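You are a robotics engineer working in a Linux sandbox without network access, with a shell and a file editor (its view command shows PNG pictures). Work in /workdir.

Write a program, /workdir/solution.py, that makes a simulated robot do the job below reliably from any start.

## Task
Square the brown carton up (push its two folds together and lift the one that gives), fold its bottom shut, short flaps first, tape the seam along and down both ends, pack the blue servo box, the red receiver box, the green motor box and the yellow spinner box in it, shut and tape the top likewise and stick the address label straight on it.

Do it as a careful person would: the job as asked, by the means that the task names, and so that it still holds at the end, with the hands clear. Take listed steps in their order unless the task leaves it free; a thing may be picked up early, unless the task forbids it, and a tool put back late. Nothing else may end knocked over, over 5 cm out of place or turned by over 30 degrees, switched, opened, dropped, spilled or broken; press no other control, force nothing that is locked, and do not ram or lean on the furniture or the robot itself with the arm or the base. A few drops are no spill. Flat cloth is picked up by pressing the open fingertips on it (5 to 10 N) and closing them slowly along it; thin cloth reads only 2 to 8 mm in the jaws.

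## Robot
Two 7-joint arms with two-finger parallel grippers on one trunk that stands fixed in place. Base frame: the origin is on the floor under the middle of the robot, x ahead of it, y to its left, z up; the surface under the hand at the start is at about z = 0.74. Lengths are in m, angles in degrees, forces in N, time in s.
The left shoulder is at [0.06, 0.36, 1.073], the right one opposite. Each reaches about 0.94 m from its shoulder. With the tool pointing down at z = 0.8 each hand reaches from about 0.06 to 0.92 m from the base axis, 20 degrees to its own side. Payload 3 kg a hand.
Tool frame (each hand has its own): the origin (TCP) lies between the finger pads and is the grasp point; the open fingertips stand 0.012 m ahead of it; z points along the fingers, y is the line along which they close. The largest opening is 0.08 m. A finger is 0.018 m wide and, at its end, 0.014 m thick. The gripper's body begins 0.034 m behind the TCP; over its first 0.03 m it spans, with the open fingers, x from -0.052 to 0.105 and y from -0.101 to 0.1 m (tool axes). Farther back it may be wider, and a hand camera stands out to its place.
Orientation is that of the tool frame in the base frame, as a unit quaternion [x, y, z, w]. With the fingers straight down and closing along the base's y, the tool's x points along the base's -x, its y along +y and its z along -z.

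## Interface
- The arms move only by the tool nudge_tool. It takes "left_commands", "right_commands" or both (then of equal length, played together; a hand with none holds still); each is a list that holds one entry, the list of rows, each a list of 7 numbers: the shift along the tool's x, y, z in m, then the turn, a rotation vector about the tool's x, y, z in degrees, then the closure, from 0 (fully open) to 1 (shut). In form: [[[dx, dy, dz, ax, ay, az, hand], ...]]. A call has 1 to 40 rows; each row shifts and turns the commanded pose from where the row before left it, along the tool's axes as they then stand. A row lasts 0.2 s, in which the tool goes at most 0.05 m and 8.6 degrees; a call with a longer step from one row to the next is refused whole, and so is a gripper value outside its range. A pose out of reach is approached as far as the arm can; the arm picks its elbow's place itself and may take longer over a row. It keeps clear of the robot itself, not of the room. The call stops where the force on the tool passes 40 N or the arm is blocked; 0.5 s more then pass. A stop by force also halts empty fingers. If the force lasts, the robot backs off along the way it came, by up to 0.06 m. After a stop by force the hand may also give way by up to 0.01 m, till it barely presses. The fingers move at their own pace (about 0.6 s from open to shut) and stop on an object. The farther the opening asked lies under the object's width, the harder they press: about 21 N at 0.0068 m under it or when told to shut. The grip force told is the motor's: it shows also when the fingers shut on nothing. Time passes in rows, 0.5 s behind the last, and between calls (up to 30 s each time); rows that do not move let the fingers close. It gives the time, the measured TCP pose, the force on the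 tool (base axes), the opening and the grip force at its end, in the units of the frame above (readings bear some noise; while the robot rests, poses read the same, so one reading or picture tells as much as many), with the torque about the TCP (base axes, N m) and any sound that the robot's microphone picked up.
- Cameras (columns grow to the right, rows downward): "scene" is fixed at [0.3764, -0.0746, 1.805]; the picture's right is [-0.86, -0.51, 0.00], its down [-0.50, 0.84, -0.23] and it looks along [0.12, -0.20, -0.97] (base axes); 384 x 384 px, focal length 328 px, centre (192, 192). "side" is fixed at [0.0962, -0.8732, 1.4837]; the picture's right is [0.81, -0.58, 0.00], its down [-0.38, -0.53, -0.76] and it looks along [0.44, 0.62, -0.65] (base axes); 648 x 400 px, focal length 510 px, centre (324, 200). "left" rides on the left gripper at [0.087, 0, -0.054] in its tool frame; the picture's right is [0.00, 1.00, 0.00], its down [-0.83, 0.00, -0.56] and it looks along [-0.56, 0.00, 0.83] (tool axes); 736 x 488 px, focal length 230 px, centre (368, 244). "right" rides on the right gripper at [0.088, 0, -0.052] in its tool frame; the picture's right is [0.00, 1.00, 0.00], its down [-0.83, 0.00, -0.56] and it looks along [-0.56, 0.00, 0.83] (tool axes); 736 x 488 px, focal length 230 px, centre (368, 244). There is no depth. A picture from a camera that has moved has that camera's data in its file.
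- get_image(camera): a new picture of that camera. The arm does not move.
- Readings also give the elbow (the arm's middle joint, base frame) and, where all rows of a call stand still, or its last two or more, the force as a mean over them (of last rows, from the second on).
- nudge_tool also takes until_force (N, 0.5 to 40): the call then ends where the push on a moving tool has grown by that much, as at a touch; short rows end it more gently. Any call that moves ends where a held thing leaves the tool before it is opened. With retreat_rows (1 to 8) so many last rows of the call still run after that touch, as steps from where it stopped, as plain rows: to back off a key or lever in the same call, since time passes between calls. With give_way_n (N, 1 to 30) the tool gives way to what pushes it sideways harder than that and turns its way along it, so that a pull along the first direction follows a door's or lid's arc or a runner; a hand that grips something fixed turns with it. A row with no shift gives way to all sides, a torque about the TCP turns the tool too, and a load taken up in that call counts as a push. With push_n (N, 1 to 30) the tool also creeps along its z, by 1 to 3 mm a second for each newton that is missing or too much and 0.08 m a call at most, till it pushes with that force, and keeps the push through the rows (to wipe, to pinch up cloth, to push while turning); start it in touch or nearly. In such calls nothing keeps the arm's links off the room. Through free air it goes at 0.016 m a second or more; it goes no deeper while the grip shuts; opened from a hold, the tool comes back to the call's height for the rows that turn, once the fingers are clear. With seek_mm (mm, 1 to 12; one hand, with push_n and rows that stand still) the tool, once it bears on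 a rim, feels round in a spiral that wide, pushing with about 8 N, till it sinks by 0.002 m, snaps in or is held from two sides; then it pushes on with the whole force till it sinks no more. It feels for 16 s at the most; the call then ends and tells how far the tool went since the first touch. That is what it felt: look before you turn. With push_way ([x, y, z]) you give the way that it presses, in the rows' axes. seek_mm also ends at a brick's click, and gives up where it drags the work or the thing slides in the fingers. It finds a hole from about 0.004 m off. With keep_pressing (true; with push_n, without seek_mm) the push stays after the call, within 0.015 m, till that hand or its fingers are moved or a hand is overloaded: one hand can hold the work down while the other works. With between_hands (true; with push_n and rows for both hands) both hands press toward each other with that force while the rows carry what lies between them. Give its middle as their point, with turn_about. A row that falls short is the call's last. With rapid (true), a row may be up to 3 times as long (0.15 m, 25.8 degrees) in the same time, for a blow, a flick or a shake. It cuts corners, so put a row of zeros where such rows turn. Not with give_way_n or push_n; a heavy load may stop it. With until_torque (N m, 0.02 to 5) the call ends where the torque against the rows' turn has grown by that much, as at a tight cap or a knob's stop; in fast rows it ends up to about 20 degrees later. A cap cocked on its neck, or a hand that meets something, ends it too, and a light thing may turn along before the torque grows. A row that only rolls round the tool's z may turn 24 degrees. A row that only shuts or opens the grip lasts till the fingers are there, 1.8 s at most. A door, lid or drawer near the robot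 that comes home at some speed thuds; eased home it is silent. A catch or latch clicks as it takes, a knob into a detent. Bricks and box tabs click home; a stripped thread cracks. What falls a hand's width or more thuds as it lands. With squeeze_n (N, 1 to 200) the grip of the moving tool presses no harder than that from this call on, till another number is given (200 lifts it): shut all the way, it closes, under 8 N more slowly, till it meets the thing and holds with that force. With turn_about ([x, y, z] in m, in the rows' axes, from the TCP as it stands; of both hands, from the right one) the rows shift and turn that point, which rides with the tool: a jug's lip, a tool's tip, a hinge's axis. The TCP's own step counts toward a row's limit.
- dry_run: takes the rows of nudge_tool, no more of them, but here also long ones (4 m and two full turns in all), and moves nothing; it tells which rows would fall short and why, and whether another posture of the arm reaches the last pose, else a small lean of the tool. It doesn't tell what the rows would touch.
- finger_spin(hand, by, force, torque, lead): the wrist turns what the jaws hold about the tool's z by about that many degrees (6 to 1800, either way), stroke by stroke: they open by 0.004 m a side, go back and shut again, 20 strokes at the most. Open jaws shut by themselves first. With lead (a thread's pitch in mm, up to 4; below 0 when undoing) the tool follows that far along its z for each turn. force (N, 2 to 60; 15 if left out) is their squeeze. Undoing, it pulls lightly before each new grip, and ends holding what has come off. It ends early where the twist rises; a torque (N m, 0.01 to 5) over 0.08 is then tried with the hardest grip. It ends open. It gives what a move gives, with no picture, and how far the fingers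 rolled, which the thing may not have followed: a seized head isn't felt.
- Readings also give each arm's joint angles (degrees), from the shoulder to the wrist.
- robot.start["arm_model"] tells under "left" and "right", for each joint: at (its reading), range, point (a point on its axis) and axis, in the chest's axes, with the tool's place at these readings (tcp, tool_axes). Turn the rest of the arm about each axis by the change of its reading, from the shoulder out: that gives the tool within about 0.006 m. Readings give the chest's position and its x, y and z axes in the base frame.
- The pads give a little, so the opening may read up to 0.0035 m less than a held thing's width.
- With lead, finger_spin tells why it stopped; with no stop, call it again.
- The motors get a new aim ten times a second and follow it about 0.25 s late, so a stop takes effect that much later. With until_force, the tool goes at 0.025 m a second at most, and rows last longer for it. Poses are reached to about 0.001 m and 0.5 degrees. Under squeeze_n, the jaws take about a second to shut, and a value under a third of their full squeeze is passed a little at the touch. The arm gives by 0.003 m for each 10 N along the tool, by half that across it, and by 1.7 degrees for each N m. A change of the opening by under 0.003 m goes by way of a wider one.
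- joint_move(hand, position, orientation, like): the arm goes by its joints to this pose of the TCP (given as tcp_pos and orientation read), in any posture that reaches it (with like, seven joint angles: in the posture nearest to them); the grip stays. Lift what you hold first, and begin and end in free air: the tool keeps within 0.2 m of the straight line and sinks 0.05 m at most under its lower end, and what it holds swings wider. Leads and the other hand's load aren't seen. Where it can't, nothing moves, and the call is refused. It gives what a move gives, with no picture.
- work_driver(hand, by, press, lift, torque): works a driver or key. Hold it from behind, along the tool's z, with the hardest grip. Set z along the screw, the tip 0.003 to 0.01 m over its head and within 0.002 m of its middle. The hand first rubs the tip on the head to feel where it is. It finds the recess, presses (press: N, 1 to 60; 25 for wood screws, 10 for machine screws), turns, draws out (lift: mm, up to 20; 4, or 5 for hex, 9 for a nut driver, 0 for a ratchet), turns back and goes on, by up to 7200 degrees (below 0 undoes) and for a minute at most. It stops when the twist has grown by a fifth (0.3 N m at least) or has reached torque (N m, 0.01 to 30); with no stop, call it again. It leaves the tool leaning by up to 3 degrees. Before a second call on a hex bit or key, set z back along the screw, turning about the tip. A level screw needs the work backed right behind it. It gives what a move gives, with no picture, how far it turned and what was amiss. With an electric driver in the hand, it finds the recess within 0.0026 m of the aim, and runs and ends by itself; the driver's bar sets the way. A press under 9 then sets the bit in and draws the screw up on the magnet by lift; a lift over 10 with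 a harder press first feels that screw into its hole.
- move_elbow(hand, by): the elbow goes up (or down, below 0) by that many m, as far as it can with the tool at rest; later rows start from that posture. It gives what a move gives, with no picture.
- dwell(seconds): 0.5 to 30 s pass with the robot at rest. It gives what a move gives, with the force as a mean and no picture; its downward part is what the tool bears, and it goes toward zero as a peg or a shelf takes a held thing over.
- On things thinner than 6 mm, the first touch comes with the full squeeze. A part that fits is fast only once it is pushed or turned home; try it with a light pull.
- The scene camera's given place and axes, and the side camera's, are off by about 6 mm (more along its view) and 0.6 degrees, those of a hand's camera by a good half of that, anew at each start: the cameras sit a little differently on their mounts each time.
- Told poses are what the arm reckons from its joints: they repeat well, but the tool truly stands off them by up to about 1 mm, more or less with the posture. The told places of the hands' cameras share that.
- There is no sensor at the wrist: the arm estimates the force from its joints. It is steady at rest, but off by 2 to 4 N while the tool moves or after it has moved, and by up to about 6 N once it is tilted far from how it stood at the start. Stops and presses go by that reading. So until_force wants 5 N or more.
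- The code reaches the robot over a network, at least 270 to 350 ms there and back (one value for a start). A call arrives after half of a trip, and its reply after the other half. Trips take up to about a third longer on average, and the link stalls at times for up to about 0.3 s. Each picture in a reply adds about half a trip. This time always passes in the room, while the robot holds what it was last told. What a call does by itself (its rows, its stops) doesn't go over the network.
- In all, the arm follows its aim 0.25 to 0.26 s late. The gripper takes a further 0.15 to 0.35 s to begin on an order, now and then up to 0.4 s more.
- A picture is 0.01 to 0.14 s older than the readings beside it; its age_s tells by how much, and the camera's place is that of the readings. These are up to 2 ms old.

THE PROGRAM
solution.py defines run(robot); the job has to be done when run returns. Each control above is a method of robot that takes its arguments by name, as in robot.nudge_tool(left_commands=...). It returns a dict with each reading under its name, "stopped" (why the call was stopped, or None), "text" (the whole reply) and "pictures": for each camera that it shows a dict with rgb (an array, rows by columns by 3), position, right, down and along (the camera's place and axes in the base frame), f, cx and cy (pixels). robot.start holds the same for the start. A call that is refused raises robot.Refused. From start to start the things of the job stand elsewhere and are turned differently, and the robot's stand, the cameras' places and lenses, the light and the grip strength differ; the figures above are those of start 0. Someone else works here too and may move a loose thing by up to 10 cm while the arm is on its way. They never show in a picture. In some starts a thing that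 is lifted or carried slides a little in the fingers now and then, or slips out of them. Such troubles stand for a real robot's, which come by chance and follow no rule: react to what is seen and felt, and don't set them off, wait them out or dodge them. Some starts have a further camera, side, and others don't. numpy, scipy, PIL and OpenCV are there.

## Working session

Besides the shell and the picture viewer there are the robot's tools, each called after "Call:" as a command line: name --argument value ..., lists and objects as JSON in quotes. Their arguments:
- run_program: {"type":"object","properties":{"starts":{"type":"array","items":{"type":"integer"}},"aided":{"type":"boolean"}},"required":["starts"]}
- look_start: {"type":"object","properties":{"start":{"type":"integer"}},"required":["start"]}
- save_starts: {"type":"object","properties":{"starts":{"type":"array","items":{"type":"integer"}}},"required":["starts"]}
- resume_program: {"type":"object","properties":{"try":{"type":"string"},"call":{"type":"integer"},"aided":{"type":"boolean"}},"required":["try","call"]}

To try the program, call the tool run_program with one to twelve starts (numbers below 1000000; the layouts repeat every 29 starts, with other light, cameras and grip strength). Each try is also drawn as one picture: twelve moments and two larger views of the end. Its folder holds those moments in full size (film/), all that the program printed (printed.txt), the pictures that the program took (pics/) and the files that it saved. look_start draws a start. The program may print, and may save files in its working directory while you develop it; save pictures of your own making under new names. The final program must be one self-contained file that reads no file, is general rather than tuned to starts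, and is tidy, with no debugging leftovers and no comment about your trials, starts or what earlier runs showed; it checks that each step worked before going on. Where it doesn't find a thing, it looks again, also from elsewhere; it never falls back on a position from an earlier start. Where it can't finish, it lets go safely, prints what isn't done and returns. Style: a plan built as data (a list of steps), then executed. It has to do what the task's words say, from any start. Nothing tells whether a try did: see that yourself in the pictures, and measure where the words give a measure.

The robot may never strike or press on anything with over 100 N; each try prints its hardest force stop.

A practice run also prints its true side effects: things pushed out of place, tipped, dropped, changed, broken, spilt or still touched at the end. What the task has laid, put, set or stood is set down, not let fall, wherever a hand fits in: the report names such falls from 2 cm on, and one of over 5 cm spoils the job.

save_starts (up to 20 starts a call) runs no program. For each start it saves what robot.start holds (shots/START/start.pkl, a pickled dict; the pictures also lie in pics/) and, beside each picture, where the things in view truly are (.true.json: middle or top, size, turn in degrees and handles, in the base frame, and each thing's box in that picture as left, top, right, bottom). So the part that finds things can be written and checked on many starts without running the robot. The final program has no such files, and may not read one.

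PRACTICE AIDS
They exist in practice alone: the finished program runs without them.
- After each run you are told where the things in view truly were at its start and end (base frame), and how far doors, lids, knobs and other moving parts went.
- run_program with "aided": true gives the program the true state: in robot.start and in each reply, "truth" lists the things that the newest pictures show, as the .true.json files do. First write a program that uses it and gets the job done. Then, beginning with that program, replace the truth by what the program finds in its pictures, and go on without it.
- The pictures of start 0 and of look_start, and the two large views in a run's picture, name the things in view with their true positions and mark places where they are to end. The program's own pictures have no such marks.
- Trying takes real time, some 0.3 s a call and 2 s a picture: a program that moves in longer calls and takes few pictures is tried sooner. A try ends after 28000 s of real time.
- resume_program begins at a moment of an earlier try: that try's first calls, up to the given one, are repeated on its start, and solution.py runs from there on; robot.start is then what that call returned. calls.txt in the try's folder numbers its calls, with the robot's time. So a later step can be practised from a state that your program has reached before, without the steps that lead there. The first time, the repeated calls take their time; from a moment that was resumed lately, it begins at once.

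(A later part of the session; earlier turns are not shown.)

```bash
cd /workdir/runs; python3 - <<'E'
import cv2,numpy as np
a=cv2.imread('102_start214/film.png'); b=cv2.imread('102_start228/film.png')
cv2.imwrite('/tmp/w/o.png',a); cv2.imwrite('/tmp/w/o2.png',b)
E
sed -n 395,621p 102_start214/calls.txt | awk '{printf "%s:%d:%s ", $1,$2,substr($4,1,1)}'; echo; echo; sed -n 1,130p 102_start228/calls.txt | awk '{printf "%s:%d:%s ", $1,$2,substr($4,1,1)}'
```

```text
395:1005:g 396:1005:g 397:1012:n 398:1012:g 399:1013:g 400:1018:n 401:1019:n 402:1022:n 403:1023:n 404:1025:n 405:1028:n 406:1028:g 407:1034:n 408:1035:j 409:1039:n 410:1039:g 411:1041:n 412:1042:g 413:1045:n 414:1047:n 415:1048:g 416:1053:n 417:1058:n 418:1060:n 419:1062:n 420:1067:n 421:1069:j 422:1071:n 423:1073:n 424:1079:n 425:1081:j 426:1087:n 427:1087:g 428:1088:g 429:1094:n 430:1094:g 431:1095:g 432:1098:n 433:1098:g 434:1099:g 435:1102:n 436:1103:g 437:1103:g 438:1107:n 439:1107:g 440:1108:g 441:1114:n 442:1115:g 443:1118:n 444:1119:g 445:1125:n 446:1126:j 447:1129:n 448:1131:j 449:1136:n 450:1138:j 451:1142:n 452:1146:n 453:1148:n 454:1149:n 455:1151:n 456:1154:n 457:1156:j 458:1161:n 459:1162:j 460:1168:n 461:1168:g 462:1169:g 463:1175:n 464:1175:g 465:1175:g 466:1179:n 467:1179:g 468:1180:g 469:1183:n 470:1184:g 471:1184:g 472:1188:n 473:1188:g 474:1189:g 475:1196:n 476:1196:g 477:1200:n 478:1200:g 479:1207:n 480:1208:j 481:1211:n 482:1213:j 483:1219:n 484:1222:n 485:1226:n 486:1228:n 487:1230:n 488:1232:n 489:1236:n 490:1237:j 491:1242:n 492:1244:j 493:1250:n 494:1250:g 495:1250:g 496:1256:n 497:1256:g 498:1257:g 499:1260:n 500:1261:g 501:1261:g 502:1265:n 503:1265:g 504:1266:g 505:1269:n 506:1270:g 507:1270:g 508:1277:n 509:1277:g 510:1281:n 511:1281:g 512:1286:n 513:1288:j 514:1291:n 515:1293:j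 516:1298:n 517:1303:n 518:1306:j 519:1309:n 520:1311:n 521:1313:n 522:1314:n 523:1318:n 524:1319:j 525:1325:n 526:1326:j 527:1332:n 528:1332:g 529:1333:g 530:1338:n 531:1338:g 532:1339:g 533:1342:n 534:1343:g 535:1343:g 536:1347:n 537:1347:g 538:1348:g 539:1351:n 540:1351:g 541:1352:g 542:1359:n 543:1359:g 544:1362:n 545:1363:g 546:1368:n 547:1370:j 548:1373:n 549:1375:j 550:1380:n 551:1385:n 552:1389:n 553:1391:n 554:1393:n 555:1396:n 556:1399:n 557:1400:j 558:1401:n 559:1406:j 560:1412:n 561:1412:g 562:1413:g 563:1418:n 564:1419:g 565:1419:g 566:1423:n 567:1423:g 568:1424:g 569:1427:n 570:1427:g 571:1428:g 572:1431:n 573:1432:g 574:1432:g 575:1439:n 576:1440:j 577:1446:n 578:1448:j 579:1453:n 580:1457:n 581:1461:n 582:1463:n 583:1465:n 584:1466:n 585:1469:n 586:1470:j 587:1476:n 588:1478:j 589:1483:n 590:1484:g 591:1484:g 592:1490:n 593:1490:g 594:1491:g 595:1494:n 596:1494:g 597:1495:g 598:1498:n 599:1499:g 600:1499:g 601:1503:n 602:1503:g 603:1504:g 604:1510:n 605:1511:g 606:1514:n 607:1514:g 608:1520:n 609:1522:j 610:1525:n 611:1526:j 612:1532:n 613:1536:n 614:1540:n 615:1542:n 616:1543:n 617:1545:n 618:1548:n 619:1549:j 620:1554:n 621:1556:j 

1:3:n 2:3:g 3:4:g 4:7:n 5:7:g 6:8:g 7:11:n 8:11:g 9:12:g 10:15:n 11:16:g 12:16:g 13:36:n 14:36:g 15:38:n 16:38:g 17:40:n 18:42:n 19:44:n 20:49:n 21:50:n 22:52:n 23:54:n 24:56:n 25:56:g 26:62:n 27:63:j 28:68:n 29:69:g 30:71:n 31:71:g 32:73:n 33:75:n 34:77:n 35:78:n 36:84:n 37:90:j 38:93:n 39:95:j 40:101:n 41:101:g 42:101:g 43:107:n 44:107:g 45:108:g 46:111:n 47:111:g 48:112:g 49:115:n 50:116:g 51:116:g 52:120:n 53:120:g 54:120:g 55:133:n 56:133:g 57:137:n 58:137:g 59:160:n 60:161:j 61:166:n 62:167:g 63:168:n 64:168:g 65:171:n 66:172:n 67:174:n 68:178:n 69:179:n 70:181:n 71:182:n 72:184:n 73:184:g 74:189:n 75:190:g 76:190:g 77:196:n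 78:196:g 79:198:n 80:199:n 81:205:n 82:207:n 83:212:n 84:212:g 85:213:g 86:225:n 87:226:g 88:226:g 89:228:n 90:231:n 91:234:n 92:238:n 93:242:n 94:246:d 95:250:n 96:256:n 97:256:g 98:256:g 99:263:n 100:263:g 101:264:g 102:266:n 103:268:n 104:275:n 105:277:n 106:280:n 107:286:n 108:290:d 109:295:n 110:301:n 111:301:g 112:302:g 113:308:n 114:308:g 115:309:g 116:311:n 117:313:n 118:316:n 119:321:n 120:323:n 121:327:n 122:335:n 123:335:g 124:336:g 125:341:n 126:342:g 127:342:g 128:349:n 129:354:d 130:359:n 
```

View /workdir/runs/102_start214/film.png

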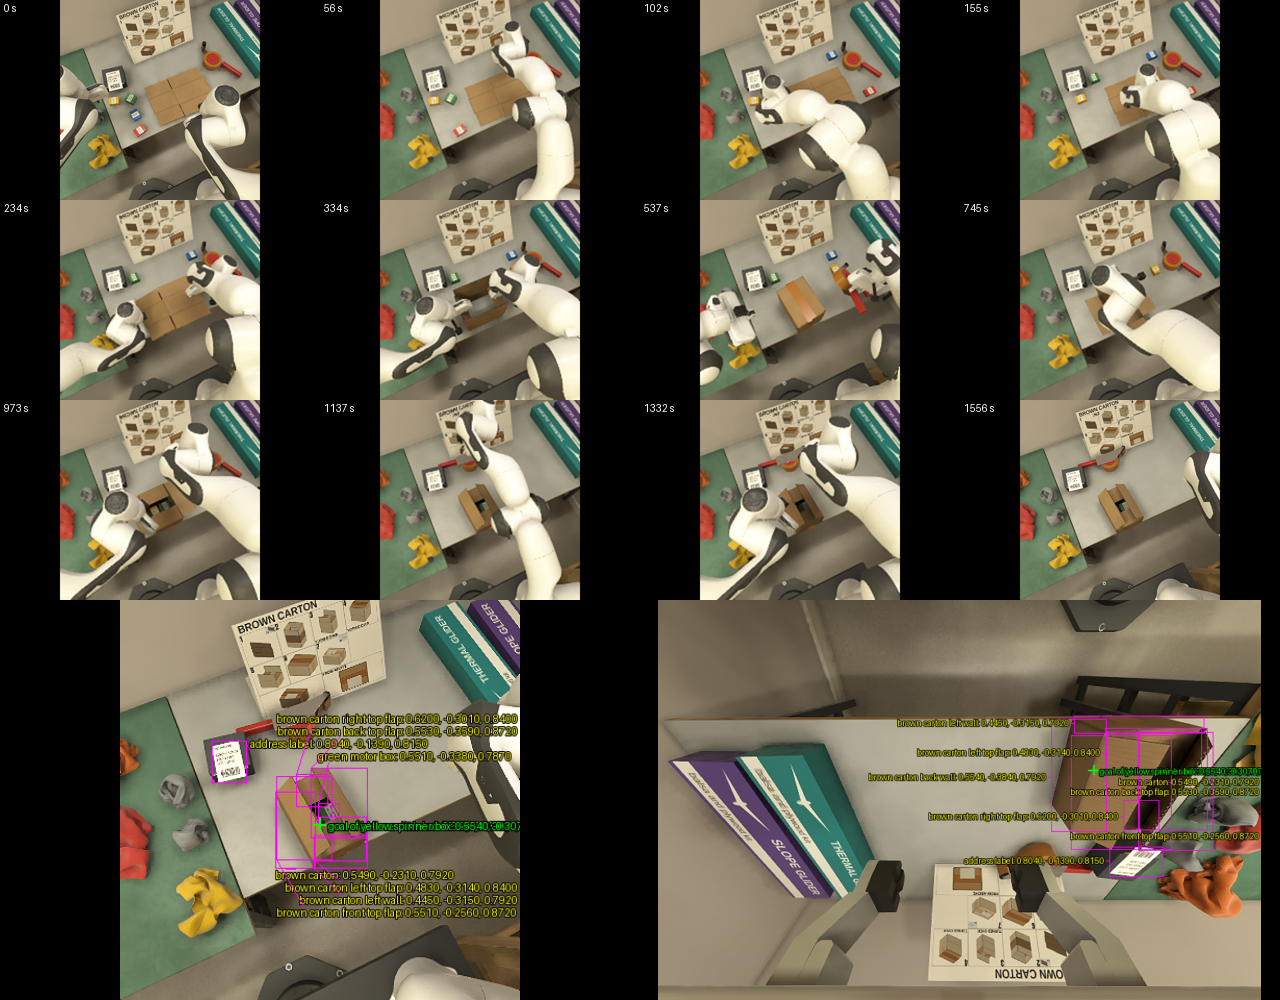

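View /workdir/runs/102_start228/film.png

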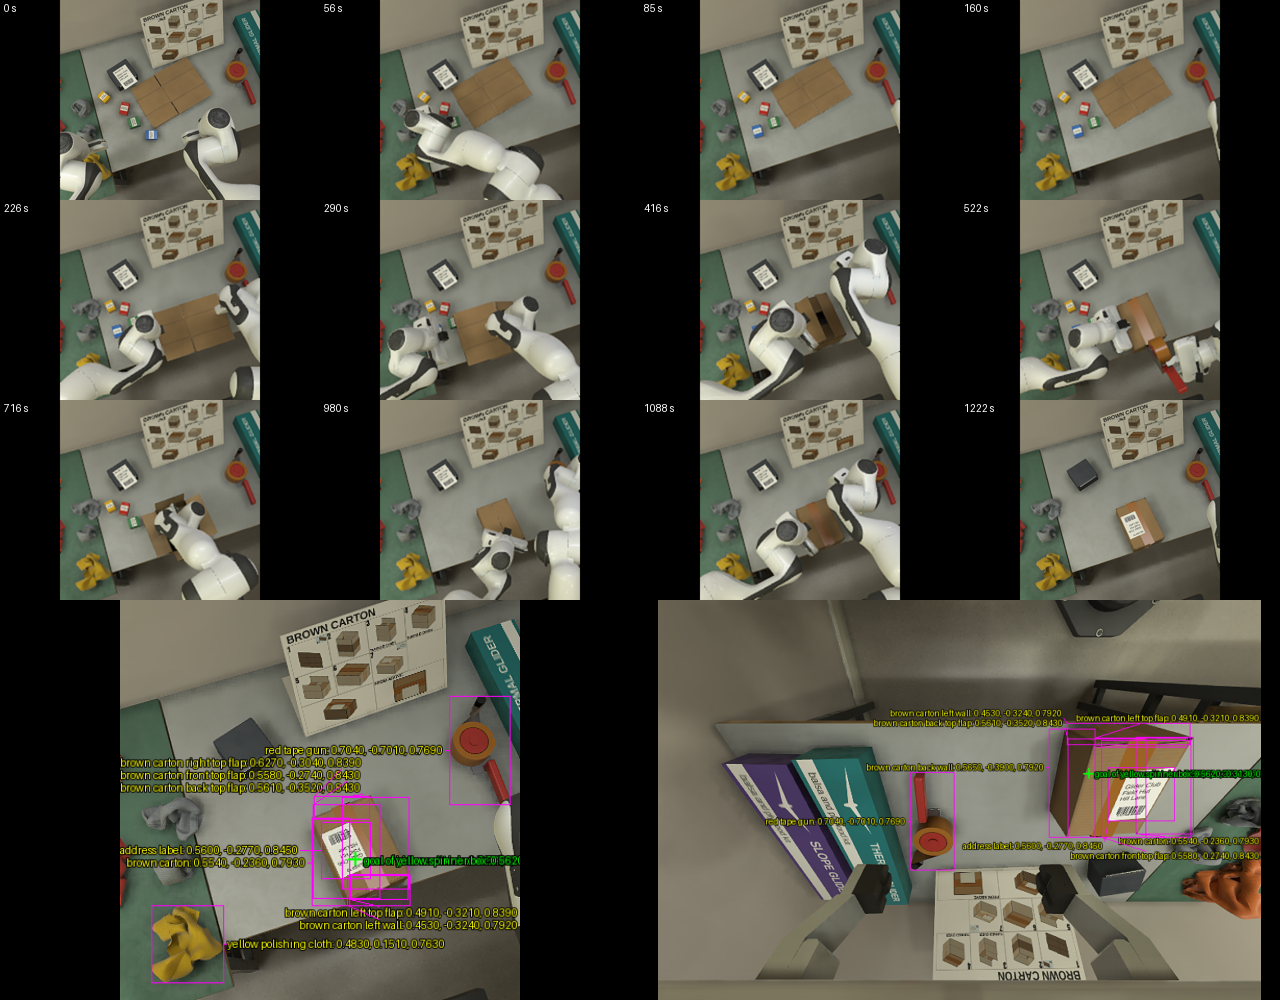

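```bash
cd /workdir; grep -n "def \|^class " src/p4_bench.py src/p6_job.py | head -150
```

```text
src/p4_bench.py:5:class Carton:
src/p4_bench.py:8:    def __init__(self, site, middle, angles, skew=0.0):
src/p4_bench.py:11:    def top(self):
src/p4_bench.py:15:    def shape(self, *angles):
src/p4_bench.py:18:    def pieces(self):
src/p4_bench.py:21:    def solids(self):
src/p4_bench.py:27:    def fitted(self, pictures, values, leeway, **options):
src/p4_bench.py:33:    def values(self):
src/p4_bench.py:36:    def refit(self, pictures):
src/p4_bench.py:45:    def seek(self, pictures, reach=0.14):
src/p4_bench.py:60:class Box:
src/p4_bench.py:63:    def __init__(self, site, size, base=TABLE):
src/p4_bench.py:66:    def corners(self):
src/p4_bench.py:69:    def solids(self):
src/p4_bench.py:72:    def pose(self, grasp, askew=0):
src/p4_bench.py:76:    def width(self, grasp):
src/p4_bench.py:79:    def opening(self, grasp):
src/p4_bench.py:83:class Gun:
src/p4_bench.py:86:    def __init__(self, site, lie=GUN_LIES[0]):
src/p4_bench.py:91:    def middle(self):
src/p4_bench.py:94:    def pieces(self):
src/p4_bench.py:97:    def blocks(self):
src/p4_bench.py:102:    def solids(self):
src/p4_bench.py:105:    def grasp(self, backward=0, out=0.0, tilt=0):
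src/p4_bench.py:117:    def holds(self):
src/p4_bench.py:122:    def drawn(self, pivot, x, y, yaw):
src/p4_bench.py:126:    def load(self, *hold):
src/p4_bench.py:132:class Feeder:
src/p4_bench.py:133:    def __init__(self, site):
src/p4_bench.py:136:    def solids(self):
src/p4_bench.py:147:def filled(pieces):
src/p4_bench.py:153:def thinned(points, pitch=0.012):
src/p4_bench.py:157:def lack(needed, had):
src/p4_bench.py:161:class Stage:
src/p4_bench.py:164:    def __init__(self, wish, footing, pieces, pairs=(), left=(), right=(), nearest=0.0):
src/p4_bench.py:170:    def costs(self, bench, sites):
src/p4_bench.py:183:    def cost(self, bench, site):
src/p4_bench.py:186:    def best_site(self, bench, extra=lambda sites: 0):
src/p4_bench.py:192:def tape_poses(top):
src/p4_bench.py:198:def stages():
src/p4_bench.py:219:class Bench:
src/p4_bench.py:222:    def __init__(self, front, mat, leaflet):
src/p4_bench.py:227:    def area(self):
src/p4_bench.py:230:    def fixtures(self, gun=True):
src/p4_bench.py:235:    def solids(self, but=None):
src/p4_bench.py:239:    def shortfall(self, hand, pose, opening, solids):
src/p4_bench.py:251:    def best_grasp(self, box, solids, tilts=ANY_TILTS, hands=HANDS):
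src/p4_bench.py:261:    def packing_grasp(self, box, solids):
src/p4_bench.py:264:    def slide(self, start, goal):
src/p4_bench.py:273:        def cost(way):
src/p4_bench.py:280:    def spot_for(self, name, grasp, busy, carton):
src/p4_bench.py:298:    def gun_hold(self, gun, carton, holds=((0,), (180,))):
src/p4_bench.py:304:    def gun_drag(self, hold, carton):
src/p4_bench.py:311:        def cost(way):
src/p4_bench.py:320:    def gun_way(self, first, last, load, carton):
src/p4_bench.py:325:        def lowest(p, R):
src/p6_job.py:44:class Roller:
src/p6_job.py:47:    def __init__(self, arms, eyes, carton):
src/p6_job.py:54:    def see_slide(self):
src/p6_job.py:62:    def pose(self, x, z, pitch):
src/p6_job.py:68:    def dab(self):
src/p6_job.py:77:    def run(self, stretches, end):
src/p6_job.py:96:class Job:
src/p6_job.py:97:    def __init__(self, robot):
src/p6_job.py:107:    def ceiling(self):
src/p6_job.py:111:    def reach(self, site, left=None, right=None, opening=0.0):
src/p6_job.py:118:    def park(self, *hands, posture=None):
src/p6_job.py:125:    def look_from(self, **views):
src/p6_job.py:129:    def look_over(self, site, height, aside=0.13):
src/p6_job.py:135:    def hidden(self, pictures, *things):
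src/p6_job.py:140:    def locate(self, name, pictures, finder, *hiding, enough=0.5, otherwise=None):
src/p6_job.py:149:    def take_stock(self):
src/p6_job.py:161:    def locate_box(self, name, pictures):
src/p6_job.py:177:    def see_carton(self):
src/p6_job.py:192:    def confirm_carton(self, *hands):
src/p6_job.py:204:    def home_in(self, name, hand, kind, shape, site, pose_at, distances):
src/p6_job.py:214:    def pick(self, name, grasp):
src/p6_job.py:233:    def bring(self, name, hand, pose):
src/p6_job.py:238:    def set_down(self, hand, pose):
src/p6_job.py:248:    def put_back(self, hand, pose):
src/p6_job.py:253:    def put_aside(self, name, busy, carton):
src/p6_job.py:264:    def check_box(self, name, hand, there):
src/p6_job.py:270:    def choose_sites(self):
src/p6_job.py:279:    def make_room(self):
src/p6_job.py:292:    def slot(self, box, grasp, side):
src/p6_job.py:301:    def pack(self, name):
src/p6_job.py:324:    def slide_carton(self):
src/p6_job.py:341:    def take_folds(self, pair):
src/p6_job.py:349:    def open_carton(self):
src/p6_job.py:355:        def folds(stations):
src/p6_job.py:372:    def square_up(self):
src/p6_job.py:396:    def stand_up(self):
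src/p6_job.py:415:    def carry(self, stations, **options):
src/p6_job.py:421:    def lower(self, *hands):
src/p6_job.py:424:    def fold_bottom_short_flaps(self):
src/p6_job.py:435:    def turn_lengthwise(self):
src/p6_job.py:452:    def shut_long_flaps(self, x=0.0):
src/p6_job.py:461:    def fold_long_flaps(self):
src/p6_job.py:470:    def shift_carton(self, stage, extra=lambda sites: 0):
src/p6_job.py:487:    def turn_over(self):
src/p6_job.py:507:    def spread_long_flaps(self):
src/p6_job.py:520:    def bend_short_flaps(self, folding, ends, hold):
src/p6_job.py:538:    def spread_short_flaps(self):
src/p6_job.py:544:    def fold_top_short_flaps(self):
src/p6_job.py:553:    def grip_gun(self, *hold):
src/p6_job.py:567:    def take_gun(self, backward=0):
src/p6_job.py:573:    def leave_gun(self, there):
src/p6_job.py:578:    def drag_gun(self, hold):
src/p6_job.py:585:    def carry_gun(self, goal, load):
src/p6_job.py:590:    def lay_gun(self, there, backward=0):
src/p6_job.py:600:    def regrip_gun(self, backward):
src/p6_job.py:620:    def fetch_gun(self):
src/p6_job.py:636:    def hold_shut(self):
src/p6_job.py:654:    def raise_gun(self, tries=3):
src/p6_job.py:664:    def tape(self, stage):
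src/p6_job.py:686:    def is_taped(self):
src/p6_job.py:691:    def take_label(self):
src/p6_job.py:709:    def stick_label(self):
src/p6_job.py:725:        def lay(poses, **options):
src/p6_job.py:740:    def press_label(self):
src/p6_job.py:752:    def clear_hands(self):
src/p6_job.py:755:    def draw_off(self, hands):
src/p6_job.py:764:    def let_go(self):
src/p6_job.py:775:    def recover(self):
```

```bash
cd /workdir; cat src/p4_bench.py
```

```text
# ---------------------------------------------------------------- the things

class Carton:
    """Where the carton is and how it stands: lying (middle None) with its wall's angle, or upright with its flaps'."""

    def __init__(self, site, middle, angles, skew=0.0):
        self.site, self.middle, self.angles, self.skew = vec(*site), middle, vec(*angles), skew

    def top(self):
        """The height of the shut flaps."""
        return self.middle + HEIGHT + CARD

    def shape(self, *angles):
        return tube_shape(angles[0]) if self.middle is None else upright_shape(self.middle, *angles)

    def pieces(self):
        return [at(self.site, piece) for piece in self.shape(*self.angles, self.skew)]

    def solids(self):
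        """Blocks round the body and round each flap with the room under it, since a hand's points could straddle thin card."""
        pieces = self.shape(*self.angles, self.skew)
        clouds = [np.vstack(pieces)] if self.middle is None else [np.vstack([piece, piece * (0.6, 0.5, 0) + Z * TABLE]) for piece in pieces]
        return [Solid(at(self.site, block(cloud.min(axis=0), cloud.max(axis=0)))) for cloud in clouds]

    def fitted(self, pictures, values, leeway, **options):
        """The carton fitted to the pictures from these values on, and the share of its outline that agrees."""
        spread = SITE_SPREAD + (leeway,) * len(self.angles) + (2,)
        values, support = fit(pictures, "card", standing(self.shape), values, spread, **options)
        return Carton(values[:3], self.middle, values[3:-1], values[-1]), support

    def values(self):
        return vec(*self.site, *self.angles, self.skew)

    def refit(self, pictures):
        """The carton as the pictures show it near its site, with any angles."""
        choices = np.arange(2, 120, 8) if self.middle is None else np.arange(-110, 91, 10)
        model, values = standing(self.shape), self.fitted(pictures, self.values(), 5)[0].values()
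        for index in range(3, len(values) - 1):
            trials = [np.where(np.arange(len(values)) == index, angle, values) for angle in (values[index], *choices)]
            values = max(trials, key=lambda trial: overlap(pictures, "card", model(trial)) - 2 * abs(trial - values).sum())
        return self.fitted(pictures, values, 10)

    def seek(self, pictures, reach=0.14):
        """The same, if it may have been moved."""
        found, (x, y, yaw) = self.refit(pictures), self.site
        others = [(2,), (30,), (60,), (88,)] if self.middle is None else [found[0].angles]
        for turned, angles in itertools.product((0, -60, 60), [self.angles] + others):
            if found[1] < 0.55:
                region = x - reach, x + reach, y - reach, y + reach
                site = search(pictures, "card", self.shape(*angles), yaw + turned + np.arange(-30, 31, 6), region)[0]
                found = max(found, Carton(site, self.middle, angles).refit(pictures), key=lambda entry: entry[1])
        return found


Grasp = namedtuple("Grasp", "shortfall hand quarter tilt askew")


class Box:
    """A box, with its size as it stands and the height that it stands on."""

    def __init__(self, site, size, base=TABLE):
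        self.site, self.size, self.base = vec(*site), size, base

    def corners(self):
        return at(self.site, box_shape(self.size, self.base)[0])

    def solids(self):
        return [Solid(self.corners())]

    def pose(self, grasp, askew=0):
        R = turn(Z, self.site[2] + 90 * grasp.quarter + askew) @ DOWN @ turn(Y, grasp.tilt)
        return vec(*self.site[:2], self.base + self.size[2] - 0.001), R

    def width(self, grasp):
        return self.size[1 - grasp.quarter % 2]

    def opening(self, grasp):
        return min(self.width(grasp) + 0.022, 0.08)


class Gun:
    """The tape gun. Unless it lies on its proper side, its side plate makes the fingers take it farther out."""

    def __init__(self, site, lie=GUN_LIES[0]):
        self.site, self.lie = vec(*site), lie
        self.quarter = round(lie[0] / 90)
        self.out = 0.025 if self.quarter else 0.0

    def middle(self):
        return beside(self.site, -0.14, 0.05)

    def pieces(self):
        return [at(self.site, piece) for piece in gun_shape(*self.lie)]

    def blocks(self):
        parts = [block((-x, -y, -0.029), (x, y, 0.029)) + GUN_ROLL for x, y in ((0.055, 0.03), (0.03, 0.055))]
        parts += [block((-0.07, -0.013, -0.029), (0.013, 0.03, 0.029)), block(*GUN_HANDLE)]
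        return [at(self.site, lying(part, *self.lie)) for part in parts]

    def solids(self):
        return [Solid(corners) for corners in self.blocks()]

    def grasp(self, backward=0, out=0.0, tilt=0):
        """The hand's pose on the handle, so far out toward its end, or with out None on the low knob of the roll's hub.

        Its camera is over the handle's end at 0 and on the other side at 180."""
        axes = turn(Y, self.lie[1]) @ turn(X, wrap(self.lie[0], 90))
        R = axes @ turn(Z, backward) @ DOWN @ turn(Y, tilt)
        if out is None:
            point = lying(GUN_ROLL + Z * (HUB + 0.009 * abs(sin(tilt))), *self.lie) - 0.012 * R[:, 2]
        else:
            point = lying(GUN_GRASP - X * (self.out + out), *self.lie) + axes[:, 2] * GRASP_OFFSET
        return placed(self.site, [(point, R)])[0]

    def holds(self):
        """All the ways to grasp it for drawing it along, the surest first."""
        on_knob = [] if self.quarter else itertools.product(range(0, 360, 45), [None], (0, -8, 8, -16, 16))
        return [*itertools.product((0, 180), (0, 0.045, 0.082), (0, -15, 15, -30, 30)), *on_knob]

    def drawn(self, pivot, x, y, yaw):
        """The gun, turned about a point and shifted."""
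        return Gun(beside((pivot[0] + x, pivot[1] + y, yaw), *self.site[:2] - pivot[:2], self.site[2]), self.lie)

    def load(self, *hold):
        """Points all over the gun, in the frame of the tool that grasps it."""
        p, R = self.grasp(*hold)
        return (thinned(filled(self.blocks()), 0.02) - p) @ R


class Feeder:
    def __init__(self, site):
        self.site = vec(*site)

    def solids(self):
        label = block((-LABEL[0] / 2, -0.046, TABLE), (LABEL[0] / 2, 0.046, LABEL_Z + 0.002))
        return [Solid(at(self.site, corners)) for corners in (block(*FEEDER), label)]


# ---------------------------------------------------------------- where to work

ELBOW_ROOM = 0.012
PACKING_TILTS, ANY_TILTS = (22, 12, 30), (10, 0, 22, -12, 34, 46)


def filled(pieces):
    """Points all over the pieces."""
    return np.vstack([a + (b - a) * np.linspace(0, 1, 2 + int(np.linalg.norm(b - a) / 0.025))[:, None]
                      for piece in pieces for a, b in itertools.combinations(piece, 2)])


def thinned(points, pitch=0.012):
    return points[np.unique(np.round(points / pitch), axis=0, return_index=True)[1]]


def lack(needed, had):
    return np.maximum(needed - had, 0)


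class Stage:
    """The room that the hands and the carton need at one place of work, in the carton's frame."""

    def __init__(self, wish, footing, pieces, pairs=(), left=(), right=(), nearest=0.0):
        self.wish, self.footing, self.nearest = vec(*wish), footing, nearest
        self.poses = {"left": [*left, *(pair[0] for pair in pairs)], "right": [*right, *(pair[1] for pair in pairs)]}
        points = np.vstack([filled(pieces)] + [hand_points(pose) for hand in HANDS for pose in self.poses[hand]])
        self.points = thinned(points[(points[:, 2] < TABLE + 0.11) | (points[:, 0] > 0.16)])

    def costs(self, bench, sites):
        """How unfit each of these sites, all of one yaw, is for the work."""
        shifts, yaw = (sites * (1, 1, 0))[:, None], (0, 0, sites[0, 2])
        points = at(yaw, self.points) + shifts
        room = clearance(points, bench.fixtures())
        cost = 3 * lack(0.02, room) + 12 * lack(0.006, room) + 4 * lack(max(bench.front + self.footing, self.nearest), sites[:, 0])
        for hand in HANDS:
            p, R = map(np.array, zip(*placed(yaw, self.poses[hand])))
            cost += 8 * lack(strain(hand, p + shifts, R).max(axis=1), 0)
        for box in bench.boxes.values():
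            cost += 0.012 * (clearance(points, box.solids()) < ELBOW_ROOM)
        return cost + np.linalg.norm((sites - self.wish) * (0.5, 1, 0.002), axis=1)

    def cost(self, bench, site):
        return self.costs(bench, vec(*site)[None])[0]

    def best_site(self, bench, extra=lambda sites: 0):
        xs, ys = self.wish[0] + ramp(-0.09, 0.09, 0.01), self.wish[1] + ramp(-0.09, 0.06, 0.01)
        grids = [plane(xs, ys, yaw).reshape(-1, 3) for yaw in (-10, -5, 0, 5, 10)]
        return np.vstack(grids)[np.argmin(np.concatenate([self.costs(bench, sites) + extra(sites) for sites in grids]))]


def tape_poses(top):
    """The gun's extremes, with some to spare at the near end, where the elbow is bent most."""
    return [taping(LENGTH + 0.022, top - 0.055, 112), taping(LENGTH, top, 110), taping(-LENGTH - 0.01, top, 20),
            taping(-LENGTH - 0.01, top - 0.055, 20), taping(-LENGTH - 0.05, top - 0.055, 55), taping(-LENGTH - 0.055, top, 45)]


def stages():
    """The places where the carton is opened, where its bottom is shut, where it is packed, and labelled."""
    high, low = ON_FLAPS + HEIGHT + CARD, ON_BOTTOM + HEIGHT + CARD
    return {
        "lying": Stage((0.53, -0.3, 0), 0.09, tube_shape(2) + tube_shape(90) + tube_shape(135),
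                       [(backstop(angle, -0.012), in_fold(angle, -0.012)) for angle in (2, 24, 60, 90)]
                       + [clamp(TABLE + 0.108, LENGTH + out, 35, 0) for out in (0, 0.03)]),
        "bottom up": Stage((0.565, -0.31, 5), 0.115, [np.vstack([ring(0.135, z) for z in (TABLE, high)])],
                           [clamp(ON_FLAPS, LENGTH + 0.03, 15, 90), placed((0, 0, 90), on_short_flaps(-25)),
                            on_long_flaps(ON_FLAPS, -25), clamp(ON_FLAPS - 0.015, WIDTH + 0.02, 35, -90),
                            clamp(ON_FLAPS - 0.015, WIDTH, 35, -90)],
                           [over_seam(high, 0), beside_seam(high, 0)], tape_poses(high), 0.53),
        "top up": Stage((0.545, -0.315, 5), 0.105, upright_shape(ON_BOTTOM, -60, -25, -125, -125),
                        [clamp(ON_BOTTOM + 0.015, WIDTH + out, 28, 90) for out in (0, 0.03)]
                        + [in_long_flaps(-125), on_long_flaps(ON_BOTTOM, -78)],
                        [on_rim(0), over_seam(low, 0), beside_seam(low, 0)], tape_poses(low) + [on_short_flap(X, -48)], 0.515),
        "label": Stage((0.56, -0.31, 3), 0.08, upright_shape(ON_BOTTOM, 90, 90, 90, 90), [],
                       [on_label(0.015, 0), on_label(0.1, 0)], [laying(angle) for angle in (51, 13)]),
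    }


class Bench:
    """What is known of the table and the things on it."""

    def __init__(self, front, mat, leaflet):
        self.front, self.mat, self.leaflet = front, mat, leaflet
        self.feeder = self.gun = None
        self.boxes, self.misses = {}, []

    def area(self):
        return self.front, self.front + 0.52, self.mat - 0.85, self.mat - 0.015

    def fixtures(self, gun=True):
        leaflet = Solid(block((0, -0.8, 0), (0.1, -0.2, 0.3)) @ turn(Y, 30).T + vec(self.leaflet, 0, TABLE))
        kit = Solid(block((0, self.mat - 1.2, TABLE), (1.2, self.mat - 0.88, TABLE + 0.075)))
        return [leaflet, kit] + self.feeder.solids() + (self.gun.solids() if gun else [])

    def solids(self, but=None):
        """Everything on the table except the carton and the named thing."""
        return self.fixtures(but != "gun") + [box.solids()[0] for name, box in self.boxes.items() if name != but]

    def shortfall(self, hand, pose, opening, solids):
        """What a hand lacks in room and reach to come to a pose on a box, and a lesser cost for comfort."""
        cloths = Solid(block((0, self.mat + 0.015, TABLE), (1.2, 0.6, TABLE + 0.095)))
        way = pose, backed(pose, 0.03), backed(pose, 0.075), moved(backed(pose, 0.075), Z * 0.05)
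        points = np.vstack([hand_points(station, opening) for station in way] + [under_wrist(hand, pose)])
        twist = wrist_turn(hand, pose)
        room, from_cloths = min(clearance(points, solids), points[:, 2].min() - TABLE), clearance(points, [cloths])
        missed = sum(other == hand and agree(tried, pose, 0.012, 23) for other, tried in self.misses)
        return (lack(0.005, room) + lack(strain(hand, *pose), 0.012) + 0.001 * lack(twist, 138) + 0.35 * lack(0, from_cloths)
                + 0.02 * missed,
                0.1 * lack(0.015, min(room, from_cloths)) + 3e-6 * twist)

    def best_grasp(self, box, solids, tilts=ANY_TILTS, hands=HANDS):
        """The grasp with most room and easiest reach."""
        ranked = []
        for choice in itertools.product(hands, range(4), tilts, (0, -12, 12)):
            grasp = Grasp(0, *choice)
            shortfall, cost = self.shortfall(grasp.hand, box.pose(grasp, grasp.askew), box.opening(grasp), solids)
            cost += 2e-5 * (abs(grasp.tilt - tilts[0]) + 4 * abs(grasp.askew)) + 0.02 * box.width(grasp) + 5e-4 * (grasp.hand == "left")
            ranked.append((shortfall + cost, grasp._replace(shortfall=shortfall)))
        return min(ranked)[1]

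    def packing_grasp(self, box, solids):
        return self.best_grasp(box, solids, PACKING_TILTS, ["right"])

    def slide(self, start, goal):
        """The sites through which the flat carton is best drawn from one site to another. It turns only while it slides."""
        points, fixtures = thinned(filled(tube_shape(2))), self.fixtures()
        first, last = beside(start, 0, -0.075), beside(goal, 0, -0.075)
        ways = [np.vstack([np.linspace(first, first + (last - first) * shares + vec(*detour, 0), 7),
                           np.linspace(first + (last - first) * shares + vec(*detour, 0), last, 7)[1:]])
                for shares in ((0.5, 0.5, 0.5), (0.7, 0.7, 0.1), (0.1, 0.1, 0.9), (1, 0, 0.5), (0, 1, 0.5))
                for detour in ((0, 0), (-0.025, 0), (0, 0.02), (0, -0.02))]

        def cost(way):
            room = clearance(np.array([at(beside(site, 0, 0.075), points) for site in way]), fixtures)
            length = np.linalg.norm(np.diff(way[:, :2], axis=0), axis=1).sum()
            return np.sum(lack(0.015, room)) + 0.05 * length + 0.2 * lack(0.003 * abs(goal[2] - start[2]), length)

        return [beside(site, 0, 0.075) for site in min(ways, key=cost)]

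    def spot_for(self, name, grasp, busy, carton):
        """The box put down anew, out of the busy points, where it can be taken from beside the carton's solids."""
        box, solids = self.boxes[name], self.solids(name)
        on_gun = hand_points(self.gun.grasp(), 0.075)
        busy = np.vstack([busy, on_gun[on_gun[:, 2] < TABLE + 0.075]])
        grid = plane(ramp(self.front + 0.045, 0.84, 0.015), ramp(self.mat - 0.78, self.mat - 0.04, 0.015), TABLE + 0.02).reshape(-1, 3)
        room = np.minimum(clearance(grid[:, None], solids), cKDTree(busy[:, :2]).query(grid[:, :2])[0])
        costs = (6 * lack(0.06, room) + 0.3 * np.linalg.norm(grid[:, :2] - box.site[:2], axis=1)
                 + 6 * lack(strain(grasp.hand, grid, DOWN), 0.03))
        ranked = []
        for index, heading in itertools.product(np.argsort(costs)[:90], (0, 90, 180, -90)):
            there = Box((*grid[index, :2], heading - 90 * grasp.quarter), box.size)
            shortfall = (self.shortfall(grasp.hand, there.pose(grasp), box.opening(grasp), solids)[0]
                         + lack(0.014, clearance(busy, there.solids())) + lack(0.012, clearance(filled([there.corners()]), solids)))
            ranked.append((costs[index] + 30 * shortfall + 1e-4 * abs(wrap(there.site[2] - box.site[2])), there))
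        ranked = sorted(ranked, key=lambda entry: entry[0])[:30]
        return min(ranked, key=lambda entry: entry[0] + 20 * self.packing_grasp(entry[1], solids + carton).shortfall)[1]

    def gun_hold(self, gun, carton, holds=((0,), (180,))):
        """Of these ways to grasp the gun, the one that lacks least, after what it lacks."""
        solids = self.solids("gun") + carton + gun.solids()[:-1]
        ranked = [(round(self.shortfall("right", gun.grasp(*hold), GUN_OPENING, solids)[0], 3), hold) for hold in holds]
        return min(ranked, key=lambda entry: entry[0])

    def gun_drag(self, hold, carton):
        """The gun all along the way on which a hand with this hold draws it into the open."""
        pivot, solids = self.gun.grasp(*hold)[0], self.solids("gun") + carton
        ways = [[self.gun.drawn(pivot, x * k, y * k, yaw * k ** 2) for k in np.arange(1, 13) / 12]
                for x in ramp(-0.2, 0.1, 0.05) for y in (0.12, 0.06, 0.02, 0, -0.02, -0.06, -0.12, -0.18, -0.24) for yaw in ramp(-60, 60, 30)]
        load = self.gun.load(*hold)

        def cost(way):
            poses = [gun.grasp(*hold) for gun in way]
            room = clearance(np.array([np.vstack([load @ R.T + p, hand_points((p, R))]) for p, R in poses]), solids)
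            return (6 * lack(0.01, room).mean() + 60 * lack(0, room[4:]).max() + lack(self.front + 0.06, way[-1].middle()[0])
                    + 0.01 * gap(way[-1].site, self.gun.site)
                    + 3 * self.gun_hold(way[-1], carton)[0] + 3 * self.gun_hold(way[-1], carton, [hold])[0])

        return min(ways, key=cost)

    def gun_way(self, first, last, load, carton):
        """The right hand's way with the gun, no higher than the table and the things on it demand."""
        solids = self.solids("gun") + carton + [Solid(block((0, -2, 0), (2, 2, TABLE)))]
        way, levels = [within_reach("right", pose) for pose in blend("right", first, last, 20)], TABLE + np.arange(0.03, 0.5, 0.01)

        def lowest(p, R):
            points = np.vstack([load @ R.T, hand_points((0, R), 0.02)]) + p * (1, 1, 0)
            return levels[clearance(points + levels[:, None, None] * Z, solids) < 0.03].max(initial=levels[0]) + 0.01

        heights = vec(first[0][2], *(lowest(*pose) for pose in way[1:-1]), last[0][2])
        apart = np.abs(np.subtract.outer(range(len(way)), range(len(way))))
        heights = np.max(heights - 0.03 * lack(apart, 1), axis=1)
        return [(vec(*p[:2], z), R) for (p, R), z in zip(way, heights)] + [last]
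```

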